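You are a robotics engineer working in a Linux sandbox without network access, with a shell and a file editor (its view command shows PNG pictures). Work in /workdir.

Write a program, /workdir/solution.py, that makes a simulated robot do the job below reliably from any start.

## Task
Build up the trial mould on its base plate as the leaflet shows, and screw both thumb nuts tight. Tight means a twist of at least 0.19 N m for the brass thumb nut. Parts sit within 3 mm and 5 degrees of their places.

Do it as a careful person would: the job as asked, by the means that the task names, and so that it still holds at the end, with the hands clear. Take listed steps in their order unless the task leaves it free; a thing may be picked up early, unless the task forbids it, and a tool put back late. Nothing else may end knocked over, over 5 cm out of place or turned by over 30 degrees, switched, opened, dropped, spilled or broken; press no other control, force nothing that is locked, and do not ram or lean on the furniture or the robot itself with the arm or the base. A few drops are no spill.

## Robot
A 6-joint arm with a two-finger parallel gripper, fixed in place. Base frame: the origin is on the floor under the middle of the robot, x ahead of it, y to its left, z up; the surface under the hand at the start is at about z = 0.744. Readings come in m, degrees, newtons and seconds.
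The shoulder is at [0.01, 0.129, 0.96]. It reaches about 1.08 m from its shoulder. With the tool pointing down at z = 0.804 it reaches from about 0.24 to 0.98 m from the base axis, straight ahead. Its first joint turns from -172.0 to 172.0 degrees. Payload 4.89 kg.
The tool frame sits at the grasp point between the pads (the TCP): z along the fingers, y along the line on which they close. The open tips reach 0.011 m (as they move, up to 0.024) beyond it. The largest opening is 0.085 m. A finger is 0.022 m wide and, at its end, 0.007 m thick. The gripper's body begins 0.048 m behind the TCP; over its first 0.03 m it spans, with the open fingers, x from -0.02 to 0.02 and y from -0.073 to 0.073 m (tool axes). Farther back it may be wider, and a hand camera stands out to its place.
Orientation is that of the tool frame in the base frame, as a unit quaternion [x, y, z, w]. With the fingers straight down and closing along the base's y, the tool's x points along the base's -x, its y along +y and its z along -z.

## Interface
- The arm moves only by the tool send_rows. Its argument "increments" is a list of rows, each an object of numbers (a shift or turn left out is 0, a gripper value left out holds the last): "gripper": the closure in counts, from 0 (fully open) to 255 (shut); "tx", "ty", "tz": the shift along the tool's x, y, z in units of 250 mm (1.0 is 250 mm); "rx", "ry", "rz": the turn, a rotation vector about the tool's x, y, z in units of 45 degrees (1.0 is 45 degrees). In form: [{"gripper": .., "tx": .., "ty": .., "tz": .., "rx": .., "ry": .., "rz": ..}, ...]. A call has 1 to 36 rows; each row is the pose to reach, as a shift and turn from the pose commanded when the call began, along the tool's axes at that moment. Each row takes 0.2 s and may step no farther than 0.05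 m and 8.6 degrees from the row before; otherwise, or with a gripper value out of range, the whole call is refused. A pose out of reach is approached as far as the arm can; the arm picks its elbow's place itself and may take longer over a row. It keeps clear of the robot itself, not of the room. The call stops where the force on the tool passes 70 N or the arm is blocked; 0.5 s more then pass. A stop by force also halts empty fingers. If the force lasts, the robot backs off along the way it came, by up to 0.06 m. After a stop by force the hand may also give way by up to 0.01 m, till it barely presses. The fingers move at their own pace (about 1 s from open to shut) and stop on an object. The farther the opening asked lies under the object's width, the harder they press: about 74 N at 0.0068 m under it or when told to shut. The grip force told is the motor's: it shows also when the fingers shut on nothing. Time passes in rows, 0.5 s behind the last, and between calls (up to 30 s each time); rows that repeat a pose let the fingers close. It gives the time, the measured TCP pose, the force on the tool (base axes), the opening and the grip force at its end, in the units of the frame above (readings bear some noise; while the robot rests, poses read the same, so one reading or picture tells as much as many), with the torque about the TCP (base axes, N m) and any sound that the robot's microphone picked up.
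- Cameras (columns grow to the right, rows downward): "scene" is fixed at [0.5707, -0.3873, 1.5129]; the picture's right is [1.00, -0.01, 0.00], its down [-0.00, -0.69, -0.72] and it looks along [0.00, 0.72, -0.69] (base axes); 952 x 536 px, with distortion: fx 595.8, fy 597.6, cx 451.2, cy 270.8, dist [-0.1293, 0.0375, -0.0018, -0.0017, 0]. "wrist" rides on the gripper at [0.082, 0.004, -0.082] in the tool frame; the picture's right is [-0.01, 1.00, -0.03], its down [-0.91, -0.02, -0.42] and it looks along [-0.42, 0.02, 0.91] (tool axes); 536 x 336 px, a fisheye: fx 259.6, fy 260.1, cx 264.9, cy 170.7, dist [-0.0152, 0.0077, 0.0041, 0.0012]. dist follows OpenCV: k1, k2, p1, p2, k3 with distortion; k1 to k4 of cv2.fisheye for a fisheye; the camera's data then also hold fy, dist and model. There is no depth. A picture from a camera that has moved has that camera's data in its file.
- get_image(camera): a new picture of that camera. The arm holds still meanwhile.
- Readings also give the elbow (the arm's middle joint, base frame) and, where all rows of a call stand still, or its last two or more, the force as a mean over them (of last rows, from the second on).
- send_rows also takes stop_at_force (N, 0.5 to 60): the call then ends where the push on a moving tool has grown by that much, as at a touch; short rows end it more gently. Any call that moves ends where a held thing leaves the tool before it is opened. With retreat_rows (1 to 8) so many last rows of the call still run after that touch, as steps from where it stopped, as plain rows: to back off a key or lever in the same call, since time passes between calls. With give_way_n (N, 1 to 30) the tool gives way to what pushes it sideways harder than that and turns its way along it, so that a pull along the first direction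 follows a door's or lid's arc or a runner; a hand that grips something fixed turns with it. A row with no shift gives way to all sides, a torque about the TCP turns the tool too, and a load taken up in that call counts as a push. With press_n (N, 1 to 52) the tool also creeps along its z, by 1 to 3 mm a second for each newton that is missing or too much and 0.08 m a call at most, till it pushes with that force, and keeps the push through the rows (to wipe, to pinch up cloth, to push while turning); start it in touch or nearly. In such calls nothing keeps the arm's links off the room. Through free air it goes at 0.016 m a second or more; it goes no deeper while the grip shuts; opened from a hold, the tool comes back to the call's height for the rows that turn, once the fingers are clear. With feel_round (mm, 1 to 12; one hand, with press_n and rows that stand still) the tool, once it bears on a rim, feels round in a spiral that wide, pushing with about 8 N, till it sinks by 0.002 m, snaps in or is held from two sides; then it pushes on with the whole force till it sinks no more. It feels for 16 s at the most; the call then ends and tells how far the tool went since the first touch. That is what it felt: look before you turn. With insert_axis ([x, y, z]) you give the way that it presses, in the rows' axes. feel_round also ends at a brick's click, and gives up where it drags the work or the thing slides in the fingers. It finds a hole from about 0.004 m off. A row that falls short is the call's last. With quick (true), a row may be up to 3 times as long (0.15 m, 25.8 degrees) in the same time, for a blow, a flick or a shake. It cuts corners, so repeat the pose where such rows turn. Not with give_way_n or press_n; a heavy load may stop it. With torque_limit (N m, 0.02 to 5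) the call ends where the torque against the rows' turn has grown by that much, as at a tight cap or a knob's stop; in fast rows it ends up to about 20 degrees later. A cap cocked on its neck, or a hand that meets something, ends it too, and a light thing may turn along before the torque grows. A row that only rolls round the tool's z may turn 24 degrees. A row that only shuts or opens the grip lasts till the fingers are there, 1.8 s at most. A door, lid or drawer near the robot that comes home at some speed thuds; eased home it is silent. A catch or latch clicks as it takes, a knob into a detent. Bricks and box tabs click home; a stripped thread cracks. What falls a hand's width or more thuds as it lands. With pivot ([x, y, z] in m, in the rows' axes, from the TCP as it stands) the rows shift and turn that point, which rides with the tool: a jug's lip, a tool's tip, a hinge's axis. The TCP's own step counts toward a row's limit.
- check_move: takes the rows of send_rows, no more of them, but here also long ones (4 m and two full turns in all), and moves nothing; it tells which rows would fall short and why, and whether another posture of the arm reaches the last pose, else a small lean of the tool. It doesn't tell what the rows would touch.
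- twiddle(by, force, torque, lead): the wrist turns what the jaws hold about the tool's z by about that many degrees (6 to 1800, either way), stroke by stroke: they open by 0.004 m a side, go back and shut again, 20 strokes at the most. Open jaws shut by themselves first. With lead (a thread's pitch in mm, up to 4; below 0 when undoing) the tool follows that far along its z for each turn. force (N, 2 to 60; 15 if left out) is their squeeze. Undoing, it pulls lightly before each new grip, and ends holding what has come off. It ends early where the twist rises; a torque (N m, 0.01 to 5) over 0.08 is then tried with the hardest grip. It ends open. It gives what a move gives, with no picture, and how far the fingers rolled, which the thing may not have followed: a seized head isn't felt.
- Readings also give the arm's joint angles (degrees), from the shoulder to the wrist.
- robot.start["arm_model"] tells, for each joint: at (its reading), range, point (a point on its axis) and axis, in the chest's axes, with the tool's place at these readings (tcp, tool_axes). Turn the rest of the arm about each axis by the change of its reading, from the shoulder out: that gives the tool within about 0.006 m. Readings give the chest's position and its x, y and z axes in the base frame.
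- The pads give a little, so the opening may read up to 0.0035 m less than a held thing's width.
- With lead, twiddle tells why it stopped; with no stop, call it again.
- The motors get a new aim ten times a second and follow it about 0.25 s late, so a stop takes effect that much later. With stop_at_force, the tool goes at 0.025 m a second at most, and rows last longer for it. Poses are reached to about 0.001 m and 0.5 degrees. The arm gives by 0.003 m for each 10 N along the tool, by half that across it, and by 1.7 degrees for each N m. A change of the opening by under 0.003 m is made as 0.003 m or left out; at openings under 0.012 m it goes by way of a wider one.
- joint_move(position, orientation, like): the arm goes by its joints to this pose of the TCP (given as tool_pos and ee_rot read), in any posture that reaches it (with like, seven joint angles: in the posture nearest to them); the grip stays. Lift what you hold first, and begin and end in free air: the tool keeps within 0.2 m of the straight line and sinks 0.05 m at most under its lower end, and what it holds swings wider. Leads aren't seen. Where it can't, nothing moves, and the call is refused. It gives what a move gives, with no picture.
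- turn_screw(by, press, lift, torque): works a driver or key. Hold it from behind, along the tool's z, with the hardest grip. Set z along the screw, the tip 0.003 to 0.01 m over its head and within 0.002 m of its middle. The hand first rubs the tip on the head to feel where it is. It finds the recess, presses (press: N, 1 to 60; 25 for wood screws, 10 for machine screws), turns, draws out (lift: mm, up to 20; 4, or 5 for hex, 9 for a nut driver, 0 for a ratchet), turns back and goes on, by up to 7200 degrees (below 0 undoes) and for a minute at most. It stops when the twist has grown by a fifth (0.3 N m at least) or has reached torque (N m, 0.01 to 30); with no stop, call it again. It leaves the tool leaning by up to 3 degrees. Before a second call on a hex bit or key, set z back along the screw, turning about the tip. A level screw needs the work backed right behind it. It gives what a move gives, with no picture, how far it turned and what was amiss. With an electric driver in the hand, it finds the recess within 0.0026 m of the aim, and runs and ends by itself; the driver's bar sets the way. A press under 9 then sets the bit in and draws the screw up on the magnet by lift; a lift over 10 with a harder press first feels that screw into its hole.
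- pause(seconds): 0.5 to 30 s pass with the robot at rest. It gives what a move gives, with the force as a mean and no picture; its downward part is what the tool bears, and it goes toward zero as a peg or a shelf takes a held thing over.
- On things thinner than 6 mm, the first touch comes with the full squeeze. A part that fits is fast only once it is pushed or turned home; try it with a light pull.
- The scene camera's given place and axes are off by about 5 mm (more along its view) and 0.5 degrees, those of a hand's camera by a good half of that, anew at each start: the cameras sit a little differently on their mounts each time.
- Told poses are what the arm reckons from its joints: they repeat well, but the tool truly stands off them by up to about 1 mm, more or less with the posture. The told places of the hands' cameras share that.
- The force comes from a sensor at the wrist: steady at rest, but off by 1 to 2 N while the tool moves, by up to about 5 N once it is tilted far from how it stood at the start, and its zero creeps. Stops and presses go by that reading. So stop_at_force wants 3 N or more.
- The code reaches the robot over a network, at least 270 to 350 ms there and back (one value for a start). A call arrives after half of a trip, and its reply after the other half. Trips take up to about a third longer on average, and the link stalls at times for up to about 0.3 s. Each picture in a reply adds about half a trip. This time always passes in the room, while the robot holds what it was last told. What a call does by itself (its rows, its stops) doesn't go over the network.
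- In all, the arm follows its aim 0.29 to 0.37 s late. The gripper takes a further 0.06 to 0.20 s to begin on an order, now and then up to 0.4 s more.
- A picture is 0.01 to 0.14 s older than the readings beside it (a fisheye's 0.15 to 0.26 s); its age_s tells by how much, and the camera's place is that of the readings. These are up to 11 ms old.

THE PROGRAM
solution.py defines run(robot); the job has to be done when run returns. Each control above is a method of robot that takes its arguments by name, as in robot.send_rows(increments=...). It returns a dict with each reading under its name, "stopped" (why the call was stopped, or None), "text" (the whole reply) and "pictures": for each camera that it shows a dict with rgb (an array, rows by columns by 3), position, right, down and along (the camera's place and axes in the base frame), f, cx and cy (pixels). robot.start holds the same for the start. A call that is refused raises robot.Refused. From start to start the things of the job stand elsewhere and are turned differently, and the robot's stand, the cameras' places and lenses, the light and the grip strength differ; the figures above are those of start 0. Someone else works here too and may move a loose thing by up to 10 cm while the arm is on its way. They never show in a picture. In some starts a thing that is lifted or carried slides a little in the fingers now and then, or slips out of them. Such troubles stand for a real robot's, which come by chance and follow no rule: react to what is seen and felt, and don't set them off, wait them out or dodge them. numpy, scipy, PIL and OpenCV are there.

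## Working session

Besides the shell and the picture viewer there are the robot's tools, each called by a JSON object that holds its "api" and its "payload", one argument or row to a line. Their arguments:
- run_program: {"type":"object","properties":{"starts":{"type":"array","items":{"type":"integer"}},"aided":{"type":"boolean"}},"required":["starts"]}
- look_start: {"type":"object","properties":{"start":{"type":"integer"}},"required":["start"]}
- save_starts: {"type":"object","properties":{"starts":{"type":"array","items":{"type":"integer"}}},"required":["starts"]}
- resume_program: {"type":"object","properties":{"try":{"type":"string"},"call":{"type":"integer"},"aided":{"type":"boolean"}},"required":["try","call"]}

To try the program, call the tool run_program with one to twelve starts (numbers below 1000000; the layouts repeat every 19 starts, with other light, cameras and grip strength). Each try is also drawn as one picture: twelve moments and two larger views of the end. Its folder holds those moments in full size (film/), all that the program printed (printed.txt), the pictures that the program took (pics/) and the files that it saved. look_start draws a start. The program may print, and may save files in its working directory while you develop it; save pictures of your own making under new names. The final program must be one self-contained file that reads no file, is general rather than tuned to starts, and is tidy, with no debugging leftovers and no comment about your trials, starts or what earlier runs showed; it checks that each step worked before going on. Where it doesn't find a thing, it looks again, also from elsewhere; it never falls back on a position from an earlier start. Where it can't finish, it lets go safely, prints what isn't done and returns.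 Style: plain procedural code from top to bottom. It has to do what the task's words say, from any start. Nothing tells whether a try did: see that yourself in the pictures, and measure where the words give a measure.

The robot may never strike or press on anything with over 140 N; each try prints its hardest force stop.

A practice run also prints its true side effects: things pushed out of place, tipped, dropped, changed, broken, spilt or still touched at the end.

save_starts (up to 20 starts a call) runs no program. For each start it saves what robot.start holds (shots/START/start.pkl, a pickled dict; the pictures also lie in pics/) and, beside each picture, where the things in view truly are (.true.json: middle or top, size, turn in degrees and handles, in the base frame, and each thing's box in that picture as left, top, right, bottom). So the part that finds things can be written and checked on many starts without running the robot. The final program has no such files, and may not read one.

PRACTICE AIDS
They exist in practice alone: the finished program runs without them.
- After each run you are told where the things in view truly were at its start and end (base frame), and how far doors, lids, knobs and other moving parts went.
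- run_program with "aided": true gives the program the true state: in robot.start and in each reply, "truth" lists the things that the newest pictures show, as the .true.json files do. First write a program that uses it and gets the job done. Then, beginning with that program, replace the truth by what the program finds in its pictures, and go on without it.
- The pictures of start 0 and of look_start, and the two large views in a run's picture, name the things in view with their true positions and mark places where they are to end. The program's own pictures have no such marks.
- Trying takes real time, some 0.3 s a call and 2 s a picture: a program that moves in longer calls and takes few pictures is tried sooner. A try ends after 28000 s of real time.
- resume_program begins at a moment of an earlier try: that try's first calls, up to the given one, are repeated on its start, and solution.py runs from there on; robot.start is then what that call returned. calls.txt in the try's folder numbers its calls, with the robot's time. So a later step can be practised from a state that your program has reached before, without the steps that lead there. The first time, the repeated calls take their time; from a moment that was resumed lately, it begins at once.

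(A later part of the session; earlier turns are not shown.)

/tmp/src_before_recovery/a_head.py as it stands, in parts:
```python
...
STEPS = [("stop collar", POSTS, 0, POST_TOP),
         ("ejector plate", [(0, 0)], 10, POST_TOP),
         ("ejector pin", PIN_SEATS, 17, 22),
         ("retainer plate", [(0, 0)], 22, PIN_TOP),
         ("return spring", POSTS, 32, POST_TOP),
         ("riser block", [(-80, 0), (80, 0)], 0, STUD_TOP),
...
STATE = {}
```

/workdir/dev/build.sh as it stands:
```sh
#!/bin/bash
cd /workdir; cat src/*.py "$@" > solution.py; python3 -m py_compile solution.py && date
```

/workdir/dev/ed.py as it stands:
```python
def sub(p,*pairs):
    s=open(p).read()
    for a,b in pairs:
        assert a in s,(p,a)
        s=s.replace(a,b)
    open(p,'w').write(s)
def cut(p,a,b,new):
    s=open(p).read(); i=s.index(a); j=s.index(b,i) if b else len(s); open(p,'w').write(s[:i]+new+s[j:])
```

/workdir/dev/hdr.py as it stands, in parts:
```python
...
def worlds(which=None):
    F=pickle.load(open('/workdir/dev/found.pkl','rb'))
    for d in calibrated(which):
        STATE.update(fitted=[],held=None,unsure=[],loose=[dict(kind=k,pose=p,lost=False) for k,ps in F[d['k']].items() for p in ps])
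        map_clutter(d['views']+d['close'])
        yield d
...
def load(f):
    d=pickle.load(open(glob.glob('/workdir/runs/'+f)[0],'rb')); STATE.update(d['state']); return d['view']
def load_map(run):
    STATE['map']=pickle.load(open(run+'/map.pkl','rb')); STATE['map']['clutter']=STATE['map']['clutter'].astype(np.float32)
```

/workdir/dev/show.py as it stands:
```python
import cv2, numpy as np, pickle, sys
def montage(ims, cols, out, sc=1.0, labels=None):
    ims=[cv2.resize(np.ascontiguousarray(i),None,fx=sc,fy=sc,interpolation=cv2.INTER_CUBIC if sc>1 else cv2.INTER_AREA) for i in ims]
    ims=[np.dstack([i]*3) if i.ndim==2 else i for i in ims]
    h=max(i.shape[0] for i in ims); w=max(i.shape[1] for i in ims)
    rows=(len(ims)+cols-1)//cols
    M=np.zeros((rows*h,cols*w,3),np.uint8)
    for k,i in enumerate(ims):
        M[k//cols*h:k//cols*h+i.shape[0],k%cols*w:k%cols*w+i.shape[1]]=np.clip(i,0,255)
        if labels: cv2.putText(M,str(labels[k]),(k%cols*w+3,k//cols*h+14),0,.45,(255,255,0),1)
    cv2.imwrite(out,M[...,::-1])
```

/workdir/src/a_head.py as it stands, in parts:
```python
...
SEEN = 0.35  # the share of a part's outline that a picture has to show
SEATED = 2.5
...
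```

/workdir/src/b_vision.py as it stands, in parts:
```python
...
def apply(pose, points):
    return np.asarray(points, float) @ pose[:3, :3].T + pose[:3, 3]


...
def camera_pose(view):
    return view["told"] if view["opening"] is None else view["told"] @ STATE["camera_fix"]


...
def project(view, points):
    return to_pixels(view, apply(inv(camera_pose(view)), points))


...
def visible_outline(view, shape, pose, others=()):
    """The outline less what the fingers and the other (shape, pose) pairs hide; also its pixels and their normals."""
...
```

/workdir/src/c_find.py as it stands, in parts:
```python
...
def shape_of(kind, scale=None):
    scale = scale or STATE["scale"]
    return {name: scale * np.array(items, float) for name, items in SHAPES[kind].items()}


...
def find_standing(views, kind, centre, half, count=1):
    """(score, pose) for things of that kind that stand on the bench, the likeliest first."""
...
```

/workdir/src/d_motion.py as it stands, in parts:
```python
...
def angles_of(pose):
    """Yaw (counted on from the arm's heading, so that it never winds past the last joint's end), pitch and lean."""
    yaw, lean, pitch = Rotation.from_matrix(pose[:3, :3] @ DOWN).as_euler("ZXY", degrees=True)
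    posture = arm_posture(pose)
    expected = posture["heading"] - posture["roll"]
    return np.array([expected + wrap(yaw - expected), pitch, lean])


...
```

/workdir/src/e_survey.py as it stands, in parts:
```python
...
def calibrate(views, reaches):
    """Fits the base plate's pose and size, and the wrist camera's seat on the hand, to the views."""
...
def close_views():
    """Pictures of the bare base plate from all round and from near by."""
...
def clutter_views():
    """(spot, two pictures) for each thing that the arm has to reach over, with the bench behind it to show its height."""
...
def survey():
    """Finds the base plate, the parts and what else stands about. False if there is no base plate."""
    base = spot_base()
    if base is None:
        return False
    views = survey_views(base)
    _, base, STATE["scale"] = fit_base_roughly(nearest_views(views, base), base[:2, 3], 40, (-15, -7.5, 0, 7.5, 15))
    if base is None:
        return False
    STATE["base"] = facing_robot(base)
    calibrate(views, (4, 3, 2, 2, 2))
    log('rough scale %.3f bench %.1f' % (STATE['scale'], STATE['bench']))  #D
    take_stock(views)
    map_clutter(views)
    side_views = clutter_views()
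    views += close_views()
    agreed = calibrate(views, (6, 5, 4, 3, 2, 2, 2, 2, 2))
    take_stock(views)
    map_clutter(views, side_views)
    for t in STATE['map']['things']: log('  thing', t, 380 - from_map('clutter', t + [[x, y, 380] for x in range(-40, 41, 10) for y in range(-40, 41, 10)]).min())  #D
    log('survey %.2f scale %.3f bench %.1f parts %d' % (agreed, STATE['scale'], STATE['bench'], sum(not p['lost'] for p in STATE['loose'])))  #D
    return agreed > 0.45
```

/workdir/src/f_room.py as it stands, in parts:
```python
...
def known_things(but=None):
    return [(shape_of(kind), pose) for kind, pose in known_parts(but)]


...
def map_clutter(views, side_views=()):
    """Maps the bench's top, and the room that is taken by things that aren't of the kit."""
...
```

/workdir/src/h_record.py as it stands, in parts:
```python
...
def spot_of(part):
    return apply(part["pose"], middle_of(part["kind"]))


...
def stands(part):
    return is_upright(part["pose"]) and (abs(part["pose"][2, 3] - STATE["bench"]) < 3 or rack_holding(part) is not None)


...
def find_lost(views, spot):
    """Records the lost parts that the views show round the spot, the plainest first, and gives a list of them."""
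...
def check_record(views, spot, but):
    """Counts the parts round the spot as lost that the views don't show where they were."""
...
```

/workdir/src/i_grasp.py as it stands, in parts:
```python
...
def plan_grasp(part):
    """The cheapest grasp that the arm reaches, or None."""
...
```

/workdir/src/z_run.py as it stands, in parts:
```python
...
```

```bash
    if is_upright(pose):
        centre = apply(pose, [0, 0, STATE["scale"] * GRIP_HEIGHTS[kind]])
        floor = centre[2]
    pitches = (0, 3, -3, 6, -6, 10, -10) if plain else (0, 7, -7, 15, -15, 22, -22, 29, -29, 36, -36, 44, 50, 56)
    for line, width, fits in closing_lines(kind, pose):
        across = pose[:3, :3] @ line
        yaw, lean = np.degrees([np.arctan2(-across[0], across[1]), np.arcsin(across[2])])
        along, sideways = pose[:3, np.argmax(half)], is_round(kind) and not line[2]
        if is_upright(pose) or max(half) < 2 * np.median(half) or abs(along @ across) > 0.5:
            along = rot("z", yaw)[:, 0]
        extent = max(9, np.abs(along @ pose[:3, :3]) @ half)
        faces = apply(pose, middle + block_points(0, half * (np.eye(3)[2] if sideways else 1 - np.abs(line)) + 0.01, 2.5))
        shares = (0,) if plain else (0, 0.5, -0.5) if sideways and is_upright(pose) else (0, 0.3, -0.3, 0.6, -0.6, 0.85, -0.85)
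        skews = (0,) if plain or abs(lean) > 8 or sideways and abs(pose[2, 2]) > 0.85 else (0, 14, -14, 27, -27)
        for pitch, share, lift in product(pitches, shares, (0,) if standing else (0, 1.5, 5)):
            spot = centre + share * extent * along
            tool = shifted(grasp_pose(spot, pointing(yaw, pitch, lean), width, floor), [0, 0, lift])
            on_pad = (faces - tool[:3, 3]) @ tool[:3, :3]
            hold = np.minimum(tip_reach(width) - on_pad[:, 2], 11 - np.abs(on_pad[:, 0])).max()
            if hold < 1.8:
                continue
            cost = abs(pitch) + abs(lean) + 25 * abs(share) + 4 * max(0, 6 - hold)
            regrip = not (standing and fits and not share and abs(pitch) <= (0 if kind == "thumb nut" else 10))
            if regrip:
                cost += REGRIP_COST + way_down(kind, squared_up(kind, inv(tool) @ pose, line), width, points)[0]
            for skew in skews:
                yield {"cost": cost + 2 * abs(skew) + REGRIP_COST * bool(skew), "pose": frame(spot, rot("z", skew)) @ shifted(tool, -spot),
                       "line": line, "width": width, "regrip": regrip or bool(skew),
                       "span": width / np.cos(np.radians(skew)) + 22 * np.tan(np.radians(abs(skew)))}


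def crowding(pose, hand, solids):
    """A cost that grows as the hand and the arm come near other things; infinite where they would touch a part."""
    if gaps_to(solids, apply(pose, hand[hand[:, 2] > 8, :3])).min() < 1:
        return np.inf
    points, radii = body_balls(pose, hand)
    behind_fingers = (pose[:3, 3] - points) @ pose[:3, 2] > 30
    to_things, to_clutter = gaps(pose, hand, solids)
    to_things = min(to_things, (points[:, 2] - radii)[behind_fingers].min() - STATE["bench"] - 5)
    return 1.5 * max(0, 10 - to_things) ** 2 + 0.08 * max(0, 40 - to_clutter) ** 2 if to_things >= 1 else np.inf


def plan_grasp(part):
    """The cheapest grasp that the arm reaches, or None."""
    solids, itself = solids_of(known_things(but=part)), solids_of([(shape_of(part["kind"]), part["pose"])])
    best, hands = {"cost": np.inf}, {}
    for plain in (True, False):
        patience = 600
        for grasp in sorted(grasp_choices(part, plain), key=lambda choice: choice["cost"]):
            pose = grasp["pose"]
            if grasp["cost"] >= best["cost"] or not patience:
                break
            if not (reachable(pose, REACH_SPARE + 3) and reachable(shifted(pose, [0, 0, 50]))):
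                continue
            patience -= "pose" in best
            for play in (14, 7):
                opening = min(grasp["span"] + play, OPEN)
                if opening not in hands:
                    hands[opening] = hand_balls(opening)
                cost = grasp["cost"] + 14 - play + abs(arm_posture(pose)["roll"] - 60) / 100
                cost += 150 * sum(norm(turn_between(pose, failed)) < 25 for failed in part.get("failed", []))
                cost += crowding(pose, hands[opening], solids) if cost < best["cost"] else 0
                if cost < best["cost"] and gaps(pose, hands[opening], itself)[0] > 1:
                    best = dict(grasp, cost=cost, opening=opening)
        if best["cost"] < 2 * REGRIP_COST:
            break
    return best if "pose" in best else None


def plan_set_down():
    """The tool's and the part's poses at a place on the bench with room for the hand, now and for the next grasp."""
    held, solids = STATE["held"], solids_of(known_things())
    kind, points = held["kind"], surface_points(shape_of(held["kind"]), 5)
    _, tool, resting = way_down(kind, held["pose"], held["opening"], points)
    size = norm(apply(resting, points)[:, :2], axis=1).max()
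    spots = plane_grid(STATE["base"][:2, 3], 480, 20, STATE["bench"]).reshape(-1, 3)
    spots = spots[(from_map("edge", spots) > size + 40) & (from_map("clutter", spots) > size + 30)]
    room = np.min([gaps_to(solids, spots + rot("z", turn) @ [size / 2, 0, 5]) for turn in range(0, 360, 45)], axis=0) - size / 2
    spare = np.array([arm_posture(frame(spot, DOWN))["spare"] for spot in spots])
    costs = (norm(spots - STATE["pose"][:3, 3], axis=1) / 20 + np.maximum(45 - room, 0) + np.maximum(200 - spare, 0) / 20
             + np.maximum(140 - np.minimum(from_map("clutter", spots), from_map("edge", spots)), 0) / 4
             + 1000 * ((room < 8) | (spare < 40)))
    hand, choices = hand_balls(held["opening"] + 10), []
    for i, yaw in product(np.argsort(costs)[:120:2], range(0, 360, 30)):
        place = frame(spots[i], rot("z", yaw))
        pose, outward = place @ tool, rot("z", heading_to(spots[i]))[:, 0]
        if reachable(pose) and reachable(shifted(pose, [0, 0, 70])) and pose[:3, 2] @ outward > -0.55:
            winding = abs(arm_posture(pose)["roll"] - arm_posture(STATE["pose"])["roll"])
            choices.append((costs[i] + winding / 40 + crowding(pose, hand, solids), place))
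    choices.sort(key=lambda choice: choice[0])
    if abs(resting[2, 2]) < 0.5:
        nexts = [plan_grasp({"kind": kind, "pose": place @ resting}) or {"cost": np.inf} for _, place in choices[:40:8]]
        choices = [(cost + grasp["cost"], place) for (cost, place), grasp in zip(choices[:40:8], nexts)]
    place = min(choices, key=lambda choice: choice[0])[1]
    return place @ tool, place @ resting


''')
open('src/j_pick.py','w').write('''# ---------------------------------------------------------------- picking up and setting down

def rise_over(part, tool):
    """The shift that takes the finger tips well over the part's top."""
    top = apply(part["pose"], surface_points(shape_of(part["kind"]), 99))[:, 2].max()
    return np.array([0, 0, top - apply(tool, tip_corners(20))[:, 2].min() + 45])


def pick_up(part, grasp):
    """Takes the part and lifts it. False if the part wasn't there or the grip failed."""
    kind, rise, standing = part["kind"], rise_over(part, grasp["pose"]), stands(part)
    log('pick', kind, angles_of(grasp['pose']), 'cost %.0f' % grasp['cost'], 'standing' if standing else 'STRAY', grasp['line'], 'open %.0f' % grasp['opening'])  #D
    if not travel(within_reach(shifted(grasp["pose"], rise)), grasp["opening"]):
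        part.setdefault("failed", []).append(grasp["pose"])
        return False
    planned_for, above = part["pose"], look()
    if not sight(part, [above]):
        return False
    goal = part["pose"] @ inv(planned_for) @ grasp["pose"]
    over = within_reach(shifted(goal, rise))
    arrived = send(poses_between(STATE["aim"], over, 5) + poses_between(over, goal, 5), stop_at_force=7)
    if not arrived: log('  BLOCKED', (STATE['pose'] - goal)[:3, 3])  #D
    if not arrived and norm(STATE["pose"][:3, 3] - goal[:3, 3]) < 2:
        arrived = move(shifted(STATE["pose"], [0, 0, 1.5]))
    if arrived and sight(part, [above, look()], 0.7):
        set_opening(0)
        held = squared_up(kind, inv(STATE["pose"]) @ part["pose"], grasp["line"])
        log('  in tool', (inv(STATE["pose"]) @ part["pose"])[:3, 3], 'width %.1f of %.1f' % (STATE['opening'], grasp['width']), STATE['force'])  #D
        if -5 < STATE["opening"] - grasp["width"] < (2 if standing else 4):
            forget(part)
            STATE["held"] = {"kind": kind, "pose": held, "opening": STATE["opening"], "sure": standing}
            if move(over, step=15, **({} if standing else {"stop_at_force": 25})) or not STATE["held"]:
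                return True
            log('  STUCK')  #D
            STATE["loose"].append(part)
            STATE["held"] = None
        set_opening(grasp["opening"])
    part.setdefault("failed", []).append(goal)
    move(over, step=15)
    return False


def let_go(play=10):
    held, STATE["held"] = STATE["held"], None
    set_opening(min(OPEN, held["opening"] + play))


def set_down():
    """Sets the held part on the bench, as upright as the hand can turn it, and lets it go."""
    held, (goal, resting) = STATE["held"], plan_set_down()
    log('set down', apply(inv(STATE['base']), resting[:3, 3]), angles_of(goal), 'up %.0f' % resting[2, 2])  #D
    arrived = carry(shifted(goal, [0, 0, 20]))
    if STATE["held"]:
        move(at_height(STATE["aim"], goal[2, 3] - 6), step=2, stop_at_force=4)
    if STATE["held"]:
        log('  down at', (STATE['pose'] - goal)[:3, 3])  #D
        let_go(12)
        part = add_part(held["kind"], rested(held["kind"], shifted(resting, (STATE["pose"] - goal)[:3, 3] * [1, 1, 0])))
        move(within_reach(shifted(STATE["aim"], rise_over(part, STATE["aim"]))), step=10)
        if not (arrived and held["sure"]):
            lose(part)


def take_one(parts):
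    """Picks up the part that is easiest to take; None if none can be taken, else whether it is held so that it can be fitted."""
    plans = [plan for plan in ((plan_grasp(part), part) for part in parts) if plan[0]]
    if not plans:
        return None
    grasp, part = min(plans, key=lambda plan: plan[0]["cost"])
    points = apply(part["pose"], surface_points(shape_of(part["kind"]), 5))
    if not stands(part) and gaps_to(solids_of(known_things(but=part)), points).min() < 12:
        STATE["unsure"].append(spot_of(part))
    if not pick_up(part, grasp):
        lose(part)
    return STATE["held"] is not None and not grasp["regrip"]


''')
cut('src/k_fit.py','def check_hold','def way_round','''def check_hold(view):
    """Measures how the part sits in the fingers, where it may have slid. False if the picture doesn't show it."""
    held, tool = STATE["held"], tool_pose(view)
    shape, axes = shape_of(held["kind"]), tool[:3, :3]
    pose, agreed = fit_pose([view], shape, tool @ held["pose"], [0.4, 0.3, 0.1, 0, 0.05, 0.1], (3, 2, 2), axes=axes)
    slides = [fit_pose([view], shape, shifted(tool @ held["pose"], [0, 0, -sunk]), [0.05, 0.3, 1, 0, 0.05, 0.1], (3, 2, 2), axes=axes)
              for sunk in (3, 4.5, 6, 8, 10, 12)]
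    slid, agreed_slid = max(slides, key=lambda fit: fit[1])
    for p, a in ((pose, agreed), (slid, agreed_slid)): log('  held %.2f' % a, (inv(tool) @ p - held['pose'])[:3, 3], turn_between(held['pose'], inv(tool) @ p), 'w %.1f' % STATE['opening'])  #D
    if agreed_slid > agreed + 0.12 and pose[2, 3] - slid[2, 3] > 2:
        log('SLID')  #D
        pose, agreed = slid, agreed_slid
    keep(view, 'hover ' + held['kind'], [(shape, pose)])  #D
    held.update({"pose": inv(tool) @ pose} if agreed > SEEN else {"sure": False})
    return agreed > SEEN


''')
sub('src/k_fit.py',('hand_balls(held["opening"] + 8), known_things())','hand_balls(held["opening"] + 8), solids_of(known_things()))'),
('''entry + 9)
    travel(''','''entry + 14)
    carry('''),
('''    if abs(angles_of(STATE["base"] @ over @ inv(held["pose"]))[1]) > (3 if kind == "thumb nut" else 14):
        return False
''',''))
cut('src/k_fit.py','def screw_down',None,'''def screw_down(seat):
    """Runs the nut under the hand down its stud. True once it sits on the core plate and has taken the twist."""
    place, width, tight = STATE["base"] @ seat, 2 * shape_of("thumb nut")["cones"][0][2], False
    for _ in range(9):
        set_opening(width + 12)
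        height = seen_over(look(), "thumb nut", seat)
        if height is None or tight and height < SEATED:
            return height is not None
        spot = place[:3, 3] + [0, 0, max(height, 0) + GRIP_HEIGHTS["thumb nut"]]
        move(grasp_pose(spot, pointing(angles_of(STATE["pose"])[0]), width, spot[2]), step=5, stop_at_force=6)
        reply = note(STATE["robot"].twiddle(by=1800, force=20, torque=NUT_TWIST, lead=1.25))
        STATE["aim"], tight = STATE["pose"], "torque asked" in str(reply["stopped"])
        log('  twiddled', reply['stopped'], (inv(place) @ STATE['pose'])[:3, 3], angles_of(STATE['pose']), STATE['opening'])  #D
    return False


def leave_seated(kind, seat):
    """Finishes a part that has been let go in its seat, and records it as fitted if it is then seen there."""
    done = kind != "thumb nut" or screw_down(seat)
    part = {"kind": kind, "pose": STATE["base"] @ seat}
    move(shifted(STATE["aim"], rise_over(part, STATE["aim"]) - [0, 0, 15]), step=15)
    height = seen_over(look(), kind, seat)
    if done and height is not None and height < 3.5:
        STATE["fitted"].append((kind, seat))
    else:
        lose(add_part(kind, part["pose"]))


def fit_held(seat, entry):
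    """Puts the held part into its seat. It stays in the hand if it won't go in."""
    kind = STATE["held"]["kind"]
    for _ in range(2):
        if not (STATE["held"] and line_up(seat, entry)):
            return
        over = shifted(STATE["aim"], [0, 0, 15])
        if lower_onto(seat, *((13, 6) if kind == "thumb nut" else (SEATED, 10))):
            let_go()
            leave_seated(kind, seat)
            return
        move(at_height(STATE["aim"], over[2, 3]), step=10)
    STATE["unsure"].append(apply(STATE["base"], seat[:3, 3]))


''')
open('src/z_run.py','w').write('''# ---------------------------------------------------------------- the job

def seat_under(part):
    """The empty seat in which a loose part has come to sit, or over which a nut sits on its stud; else None."""
    for kind, seat, _ in empty_seats():
        off = inv(STATE["base"] @ seat) @ part["pose"]
        if (kind == part["kind"] and off[2, 2] > 0.995 and norm(off[:2, 3]) < 3 and -4 < off[2, 3] < (13 if kind == "thumb nut" else SEATED)
                and (is_round(kind) or abs(wrap(yaw_of(off), 180)) < 5)):
            return seat
    return None


def gap_between(part, things):
    return gaps_to(solids_of(things), apply(part["pose"], surface_points(shape_of(part["kind"]), 5))).min()


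def neighbours_of(parts):
    """The loose parts that stand near those parts, the nearest first."""
    things = [(shape_of(part["kind"]), part["pose"]) for part in parts]
    others = [other for other in STATE["loose"] if not other["lost"] and other["kind"] != "rack" and all(other is not part for part in parts)]
    return sorted((other for other in others if gap_between(other, things) < 50), key=lambda other: gap_between(other, things))


def adopt(part, seat):
    """Finishes a part that was found in its seat."""
    forget(part)
    if part["kind"] == "thumb nut":
        spot = spot_of(part)
        travel(frame(spot + [0, 0, 60], pointing(heading_to(spot))), 45)
        leave_seated(part["kind"], seat)
    else:
        STATE["fitted"].append((part["kind"], seat))


def advance():
    """Does the next thing that the job needs."""
    kind, seat, entry = empty_seats()[0]
    parts = [part for part in STATE["loose"] if not part["lost"] and part["kind"] != "rack"]
    wanted = [part for part in parts if part["kind"] == kind]
    for part in wanted:
        if seat_under(part) is not None:
            log('ADOPT', kind)  #D
            adopt(part, seat_under(part))
            return
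    mould = known_things()[:1 + len(STATE["fitted"])]
    strays = [part for part in parts if not stands(part) and gap_between(part, mould) < 12]
    if not (strays or wanted):
        log('SEARCH', kind)  #D
        search_bench(kind)
        return
    ready = take_one(strays or wanted)
    if ready:
        fit_held(seat, entry)
        if kind == "ejector pin" and empty_seats()[0][0] != kind:
            STATE["unsure"].append(apply(STATE["base"], [0, 0, 40]))
    elif ready is None:
        log('NO GRASP', [part['kind'] for part in strays or wanted])  #D
        if all(take_one([other]) is None for other in neighbours_of(strays or wanted)):
            lose((strays or wanted)[0])
    if STATE["held"]:
        set_down()


def build_mould():
    """Works through the leaflet till all is fitted, or till many tries in a row have brought the job no farther."""
    most, tries = 0, 0
    while empty_seats() and tries < PATIENCE:
        advance()
        while STATE["unsure"]:
            look_over(STATE["unsure"].pop())
        tries = 0 if len(STATE["fitted"]) > most else tries + 1
        most = max(most, len(STATE["fitted"]))
        rest(); save_state()  #D


def run(robot):
    begin(robot)
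    if not survey():
        print("Not done: the base plate wasn't found.")
        return
    rest(); save_state()  #D
    build_mould()
    move(within_reach(at_height(STATE["aim"], STATE["bench"] + SAFE_HEIGHT)))
    if empty_seats():
        print("Not done:", ", ".join(kind for kind, _, _ in empty_seats()))
''')
sub('src/a_head.py',('NUT_TWIST','PATIENCE = 25  # tries in a row that fit no further part\nNUT_TWIST'))
sub('dev/dbg.py',('''def save_state(tag):
''','''SAVES = []
def save_state():
    tag = '%d_%d' % (len(SAVES), len(STATE['fitted'])); SAVES.append(tag)
'''))
sub('dev/hdr.py',("loose=[dict(kind=k,pose=p)","unsure=[],loose=[dict(kind=k,pose=p,lost=False)"))
open('dev/t6.py','w').write('''from hdr import *
def one(k):
  out=[]
  for d in worlds([k]):
    old=STATE['loose']; t=time.time(); take_stock(d['views']+d['close']); ts=time.time()-t
    for p in STATE['loose']:
        e=min([norm(q['pose'][:3,3]-p['pose'][:3,3]) for q in old if q['kind']==p['kind']] or [0])
        if e>1.5 or p['lost']: out.append('%d STOCK %s %.1f'%(k,p['kind'],e))
    t=time.time()
    for part in STATE['loose'][1:]:
        g=plan_grasp(part); r=norm(part['pose'][:2,3]-STATE['arm']['shoulder'][:2])
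        if g is None: out.append('%d %s %.0f NONE'%(k,part['kind'],r))
        elif g['cost']>45: out.append(' '.join(map(str,(k,part['kind'],'r %.0f cost %.0f roll %.0f'%(r,g['cost'],arm_posture(g['pose'])['roll']),angles_of(g['pose'])[1].round(),'play %.0f'%(g['opening']-g['span']),'gaps %.0f %.0f'%gaps(g['pose'],hand_balls(g['opening']),solids_of(known_things(part))),'R'*g['regrip'],'S'*int(g['span']>g['width']+1)))))
    if time.time()-t>15: out.append('   t %.0f %.0f'%(ts,time.time()-t))
  return out
from multiprocessing import Pool
for o in Pool(2).imap(one,[int(a) for a in sys.argv[1:]] or range(19)):
    if o: print('\\n'.join(o),flush=True)
''')
E
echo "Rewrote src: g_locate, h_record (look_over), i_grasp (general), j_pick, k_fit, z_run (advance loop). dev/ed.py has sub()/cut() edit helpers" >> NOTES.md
cd dev; time OMP_NUM_THREADS=1 timeout 570 python3 t6.py
```

```text
0 STOCK rack 1.9
0 STOCK leader pin 228.5
0 stop collar r 641 cost 116 roll 166 -29.0 play 14 gaps 7 23 R 
0 core insert r 662 cost 69 roll 15 22.0 play 14 gaps 17 40 R 
0 thumb nut r 718 cost 54 roll -24 10.0 play 14 gaps 12 43 R 
0 leader pin r 642 cost 104 roll 97 -15.0 play 14 gaps 7 22 R 
1 STOCK stop collar 291.5
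1 stop collar r 718 cost 76 roll 87 0.0 play 14 gaps 7 168 R 
1 core plate r 874 cost 96 roll 85 0.0 play 7 gaps 52 7  
2 STOCK ejector plate 1.5
2 thumb nut r 765 cost 52 roll -23 -6.0 play 14 gaps 10 33 R 
2 leader pin r 918 cost 63 roll 72 -10.0 play 14 gaps 46 14  
3 STOCK riser block 1.6
3 ejector plate r 917 cost 46 roll 58 -10.0 play 14 gaps 35 19  
4 STOCK rack 1.9
4 STOCK thumb nut 174.1
4 stop collar r 699 cost 46 roll -9 6.0 play 14 gaps 5 238  
4 return spring r 1064 cost 98 roll 162 44.0 play 14 gaps 11 73 R 
4 thumb nut r 934 cost 48 roll -0 -6.0 play 14 gaps 21 44 R 
4 thumb nut r 764 cost 98 roll 101 0.0 play 14 gaps 5 177 R 
5 STOCK rack 1.6
5 STOCK core plate 436.3
5 ejector plate r 612 cost 56 roll 0 0.0 play 14 gaps 13 248 R 
5 core plate r 659 cost 57 roll 35 -7.0 play 14 gaps 10 201 R 
6 STOCK core plate 350.1
6 STOCK core insert 2.1
6 core plate r 638 cost 57 roll 27 -7.0 play 14 gaps 12 187 R 
7 STOCK riser block 2.5
7 stop collar r 974 cost 63 roll 16 -15.0 play 14 gaps 31 148 R 
7 retainer plate r 946 cost 166 roll 59 -22.0 play 14 gaps 52 67 R S
7 thumb nut r 937 cost 48 roll 20 -6.0 play 14 gaps 47 233 R 
8 STOCK return spring 220.5
8 return spring r 777 cost 78 roll 109 -10.0 play 14 gaps 6 157 R 
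8 core insert r 989 cost 69 roll -8 -22.0 play 14 gaps 52 104 R 
9 STOCK ejector plate 378.5
9 STOCK core insert 1.7
9 stop collar r 970 cost 60 roll 5 -15.0 play 14 gaps 46 40 R 
9 ejector plate r 701 cost 61 roll 34 0.0 play 14 gaps 9 213 R 
10 STOCK rack 2.2
10 STOCK stop collar 120.5
10 STOCK riser block 237.0
10 stop collar r 741 cost 51 roll 42 0.0 play 14 gaps 4 354  
10 core insert r 982 cost 69 roll 18 -22.0 play 14 gaps 40 122 R 
10 leader pin r 1000 cost 79 roll 132 29.0 play 14 gaps 52 38 R 
11 STOCK rack 1.9
12 STOCK rack 1.5
12 STOCK return spring 1.6
12 STOCK core plate 429.2
12 retainer plate r 972 cost 71 roll 131 7.0 play 14 gaps 28 48 R 
12 core plate r 790 cost 57 roll 34 -7.0 play 14 gaps 10 187 R 
12 core insert r 854 cost 90 roll 134 22.0 play 14 gaps 20 24 R 
12 core insert r 1023 cost 363 roll -156 50.0 play 14 gaps 24 -2 R S
13 STOCK leader pin 1.9
14 STOCK rack 1.6
14 STOCK riser block 290.9
14 return spring r 926 cost 143 roll 74 -29.0 play 14 gaps 17 14 R 
15 return spring r 1013 cost 130 roll -150 44.0 play 14 gaps 20 20 R 
15 leader pin r 743 cost 70 roll 129 -22.0 play 14 gaps 11 38 R 
16 STOCK rack 1.8
16 STOCK ejector plate 1.7
16 STOCK core insert 2.4
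16 STOCK thumb nut 1.8
16 stop collar r 854 cost 72 roll 56 -22.0 play 14 gaps 15 45 R 
17 STOCK return spring 311.1
17 STOCK thumb nut 184.0
17 return spring r 789 cost 73 roll -77 10.0 play 14 gaps 7 139 R 
17 thumb nut r 789 cost 99 roll 90 0.0 play 14 gaps 5 138 R 
18 STOCK rack 1.9
18 STOCK retainer plate 1.5
18 STOCK leader pin 190.6
18 leader pin r 713 cost 76 roll 103 -10.0 play 14 gaps 6 142 R 
real	4m19.099s
user	8m4.819s
sys	0m4.829s
```

```bash
cd /workdir/dev && cat > t14.py <<'E'
from hdr import *
def one(k):
  out=[]
  for d in worlds([k]):
    old=STATE['loose']; mid=apply(STATE['base'],[60,0,0])
    for kind,places,_,_ in [('rack',[0],0,0)]+STEPS:
        if kind=='ejector pin': continue
        F=find_standing(d['views'],kind,mid,480,len(places))
        T=[(s,min(norm(q['pose'][:3,3]-p[:3,3]) for q in old if q['kind']==kind)<4,p) for s,p in F]
        tr=[s for s,t,p in T if t]; fa=[(s,p) for s,t,p in T if not t]
        if len(tr)<len(places) or min(tr)<.55 or (fa and fa[0][0]>min(tr)-.1): out.append('%d %s true %s false %.2f at %s'%(k,kind,np.round(tr,2),fa[0][0],apply(inv(STATE['base']),fa[0][1][:3,3]).round()))
  return out
from multiprocessing import Pool
for o in Pool(2).imap(one,[int(a) for a in sys.argv[1:]] or range(19)):
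    if o: print('\n'.join(o),flush=True)
E
time OMP_NUM_THREADS=1 timeout 570 python3 t14.py
```

```text
2 rack true [0.57] false 0.48 at [291.  75. -15.]
4 rack true [0.61] false 0.51 at [278.  25. -15.]
5 rack true [0.59] false 0.50 at [318.  46. -17.]
6 rack true [0.59] false 0.49 at [300. 129. -15.]
7 return spring true [0.56 0.5 ] false 0.28 at [-168.  406.  -13.]
9 return spring true [0.62 0.51] false 0.15 at [459.  26. -16.]
11 rack true [0.59] false 0.50 at [364.  76. -16.]
16 return spring true [0.59 0.55] false 0.20 at [-185.  434.  -16.]multiprocessing.pool.RemoteTraceback: 
"""
Traceback (most recent call last):
  File "/workdir/dev/t14.py", line 11, in one
    if len(tr)<len(places) or min(tr)<.55 or (fa and fa[0][0]>min(tr)-.1): out.append('%d %s true %s false %.2f at %s'%(k,kind,np.round(tr,2),fa[0][0],apply(inv(STATE['base']),fa[0][1][:3,3]).round()))
                                                                                                                                              ~~^^^
IndexError: list index out of range
"""

The above exception was the direct cause of the following exception:

Traceback (most recent call last):
  File "/workdir/dev/t14.py", line 14, in <module>
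    for o in Pool(2).imap(one,[int(a) for a in sys.argv[1:]] or range(19)):
             ~~~~~~~~~~~~^^^^^^^^^^^^^^^^^^^^^^^^^^^^^^^^^^^^^^^^^^^^^^^^^
IndexError: list index out of range

real	2m13.013s
user	4m19.782s
sys	0m3.762s
```

```bash
cd /workdir && python3 - <<'E'
exec(open('dev/ed.py').read())
sub('src/e_survey.py',('''    side_views = clutter_views()
    views += close_views()
    agreed = calibrate(views, (6''','''    side_views, close = clutter_views(), close_views()
    agreed = calibrate(views + close, (6'''),('map_clutter(views, side_views)','map_clutter(views + close, side_views)'))
sub('src/a_head.py',('SEATED = 2.5','STILL_THERE = 0.42\nSEATED = 2.5'))
E
cat > dev/t15.py <<'E'
from hdr import *
import hdr
from t12 import crop
hdr.log=lambda *a: print(*a)
ims=[];labs=[]
for arg in sys.argv[1:]:
    r,k=arg.split('/'); k=int(k); print('==',arg)
    V=[load('%s/k%03d*'%(r,i)) for i in range(k,k+4)]; load_map('/workdir/runs/'+r); STATE['unsure']=[]
    for p in STATE['loose']: p['lost']=bool(p.get('lost'))
    lost=[p for p in STATE['loose'] if p['lost']]
    rays=[camera_pose(v) for v in V]; spot=spot_of(lost[-1]) if lost else apply(STATE['base'],[0,0,40])
    found=find_lost(V,spot); check_record(V,spot,found); found+=find_lost(V,spot)
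    for p in found:
        t=time.time(); g=plan_grasp(p)
        print(p['kind'],'seat' if seat_under(p) is not None else '',stands(p),g and ('%.0f'%g['cost'],angles_of(g['pose']),g['line']),'%.0fs'%(time.time()-t))
    for v in V:
        c=project(v,spot[None]+[0,0,25])[0]; sc=2.4; n=400; M=np.array([[sc,0,n/2-sc*c[0]],[0,sc,n/2-sc*c[1]]])
        im=cv2.warpAffine(v['rgb'],M,(n,n),flags=cv2.INTER_CUBIC)
        for p in found:
            for q in visible_outline(v,shape_of(p['kind']),p['pose'],known_things(p))[2]: cv2.circle(im,tuple(np.round((M@[*q,1])*8).astype(int)),4,(255,255,0),-1,cv2.LINE_AA,3)
        ims.append(im); labs.append(arg)
montage(ims,4,'/workdir/v/a.png',1,labs)
E
cd dev; time OMP_NUM_THREADS=1 timeout 570 python3 t15.py 020_start97/31 020_start98/37 020_start101/31 020_start100/90 | cut -c1-170
```

```text
== 020_start97/31
  stray retainer plate score 0.68 weight 128 rival 1 tilt 32 [ -35.82 -101.01    0.73]
  record return spring 0.70 [0.11 0.24 0.  ]
  record riser block 0.67 [0.75 0.43 0.  ]
  record riser block 0.73 [0.72 0.34 0.  ]
  record core insert 0.72 [ 0.04 -0.27  0.  ]
  record fitted pin 0.18
  record fitted pin 0.19
  record fitted pin 0.18
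  record fitted pin 0.20
  stray ejector pin score 0.63 weight 55 rival 53 tilt 91 [ 39.86 -93.07  -8.45]
  stray ejector pin score 0.58 weight 34 rival 27 tilt 98 [ 27.9  -83.73  -8.09]
  stray ejector pin score 0.41 weight 13 rival 13 tilt 119 [-14.42 230.52   7.9 ]
retainer plate  False None 1s
ejector pin  False ('323', array([-38.74, -36.  ,   0.  ]), array([-1.,  0., -0.])) 1s
ejector pin  False ('326', array([-48.5, -36. ,   0. ]), array([-0.96,  0.3 , -0.  ])) 1s
== 020_start98/37
  stray retainer plate score 0.85 weight 214 rival 0 tilt 179 [ -70.59 -101.16  -12.23]
  record riser block 0.72 [0.16 0.26 0.  ]
  record core insert 0.80 [-0.15  0.1   0.  ]
  record fitted pin 0.51
  record fitted pin 0.54
  record fitted pin 0.24
  record fitted pin 0.53
  stray ejector pin score 0.54 weight 31 rival 26 tilt 90 [ 0.43 16.02 28.77]
retainer plate  True ('17', array([-34.41, -10.  ,  -0.  ]), array([0., 1., 0.])) 0s
ejector pin  False ('559', array([-89.52,   7.  ,  -2.1 ]), array([0., 0., 1.])) 2s
== 020_start101/31
  stray retainer plate score 0.58 weight 45 rival 39 tilt 0 [ 0.25  0.46 25.66]
  record riser block 0.77 [0.13 0.11 0.  ]
  record leader pin 0.74 [0.21 0.35 0.  ]
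  record fitted pin 0.64
  record fitted pin 0.68
  record fitted pin 0.69
  record fitted pin 0.68
retainer plate seat False ('54', array([-42.74,   0.  ,  -0.  ]), array([0., 1., 0.])) 0s
== 020_start100/90
  stray thumb nut score 0.70 weight 78 rival 67 tilt 177 [121.03 -80.36  -8.87]
  record rack 0.92 [-0.11 -0.18  0.  ]
  record leader pin 0.73 [ 0.06 -0.2   0.  ]
thumb nut  False ('509', array([ 17.65, -36.  ,  -0.  ]), array([ 0.29, -0.96, -0.  ])) 2s
real	0m39.126s
user	0m36.894s
sys	0m2.502s
```

View /workdir/v/a.png

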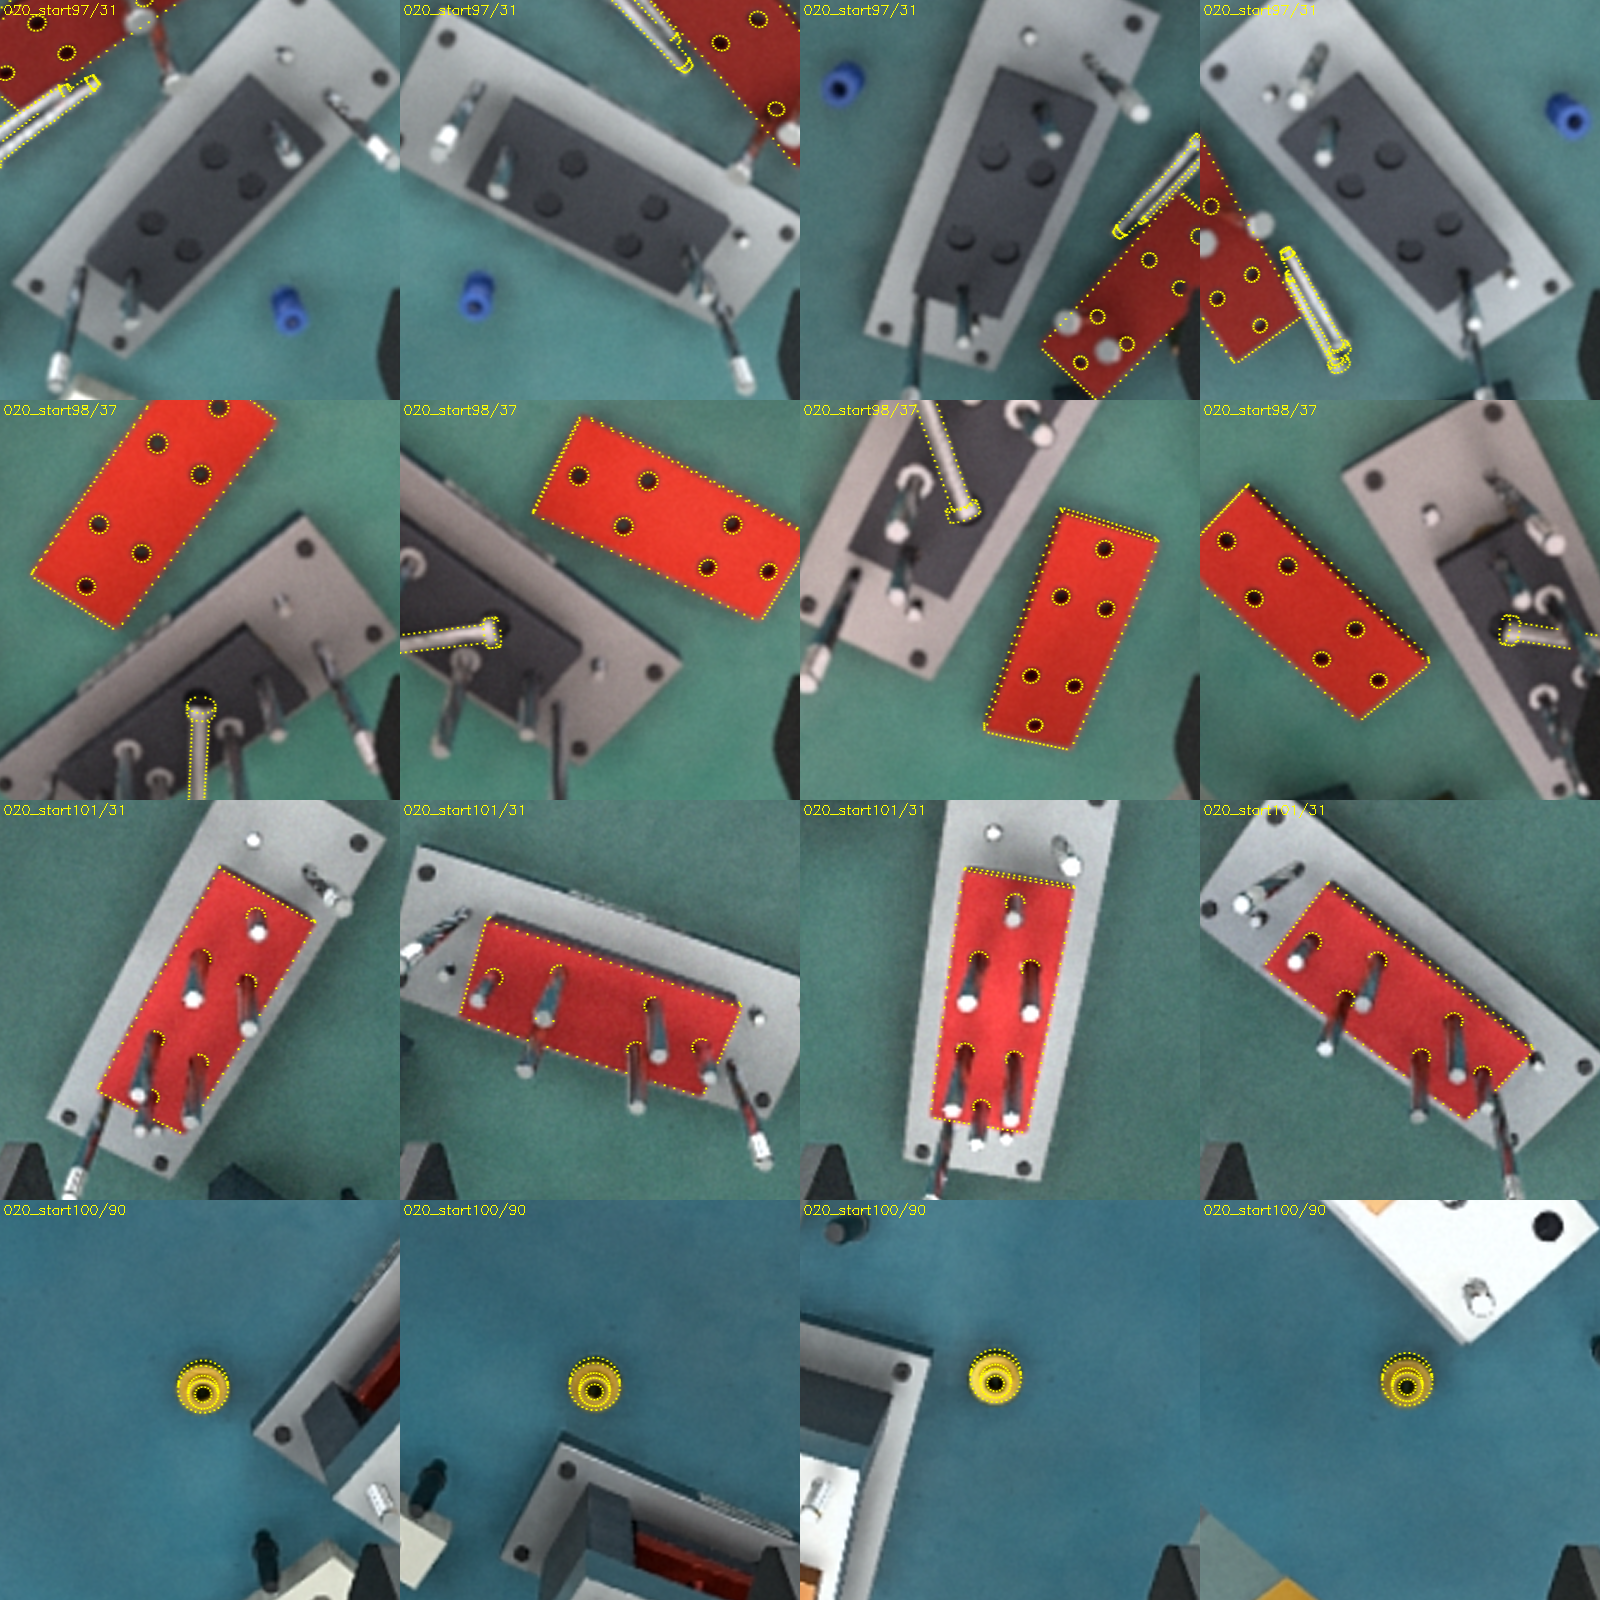

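```bash
cd /workdir && python3 - <<'E'
exec(open('dev/ed.py').read())
sub('dev/S',("'settle|held|base|mend|in tool|state|lowered|rough|thing|pushed'","'settle|held|base|mend|in tool|state|lowered|rough|thing|pushed|down at'"),
("        if t.startswith('pick'): pick=l; continue","        if t.startswith('pick') and 'STRAY' not in t: pick=re.sub(r'  +',' ',l.split('standing')[0]); continue\n        if t.startswith('pick'): pick=None"),
("        elif t.startswith('sight'): show=float(t.split()[-1])<.5","        elif t.startswith('sight'): show=float(t.split()[-1])<.45; l=re.sub(r'\\[.*?\\]','',l,count=1)\n        elif t.startswith('record'): show='None' in t or float(re.search(r'[01]\\.\\d\\d',t)[0])<.48"))
E
dev/build.sh dev/dbg.py; python3 -m pyflakes solution.py 2>/dev/null | head
```

```text
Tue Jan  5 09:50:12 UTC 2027
```

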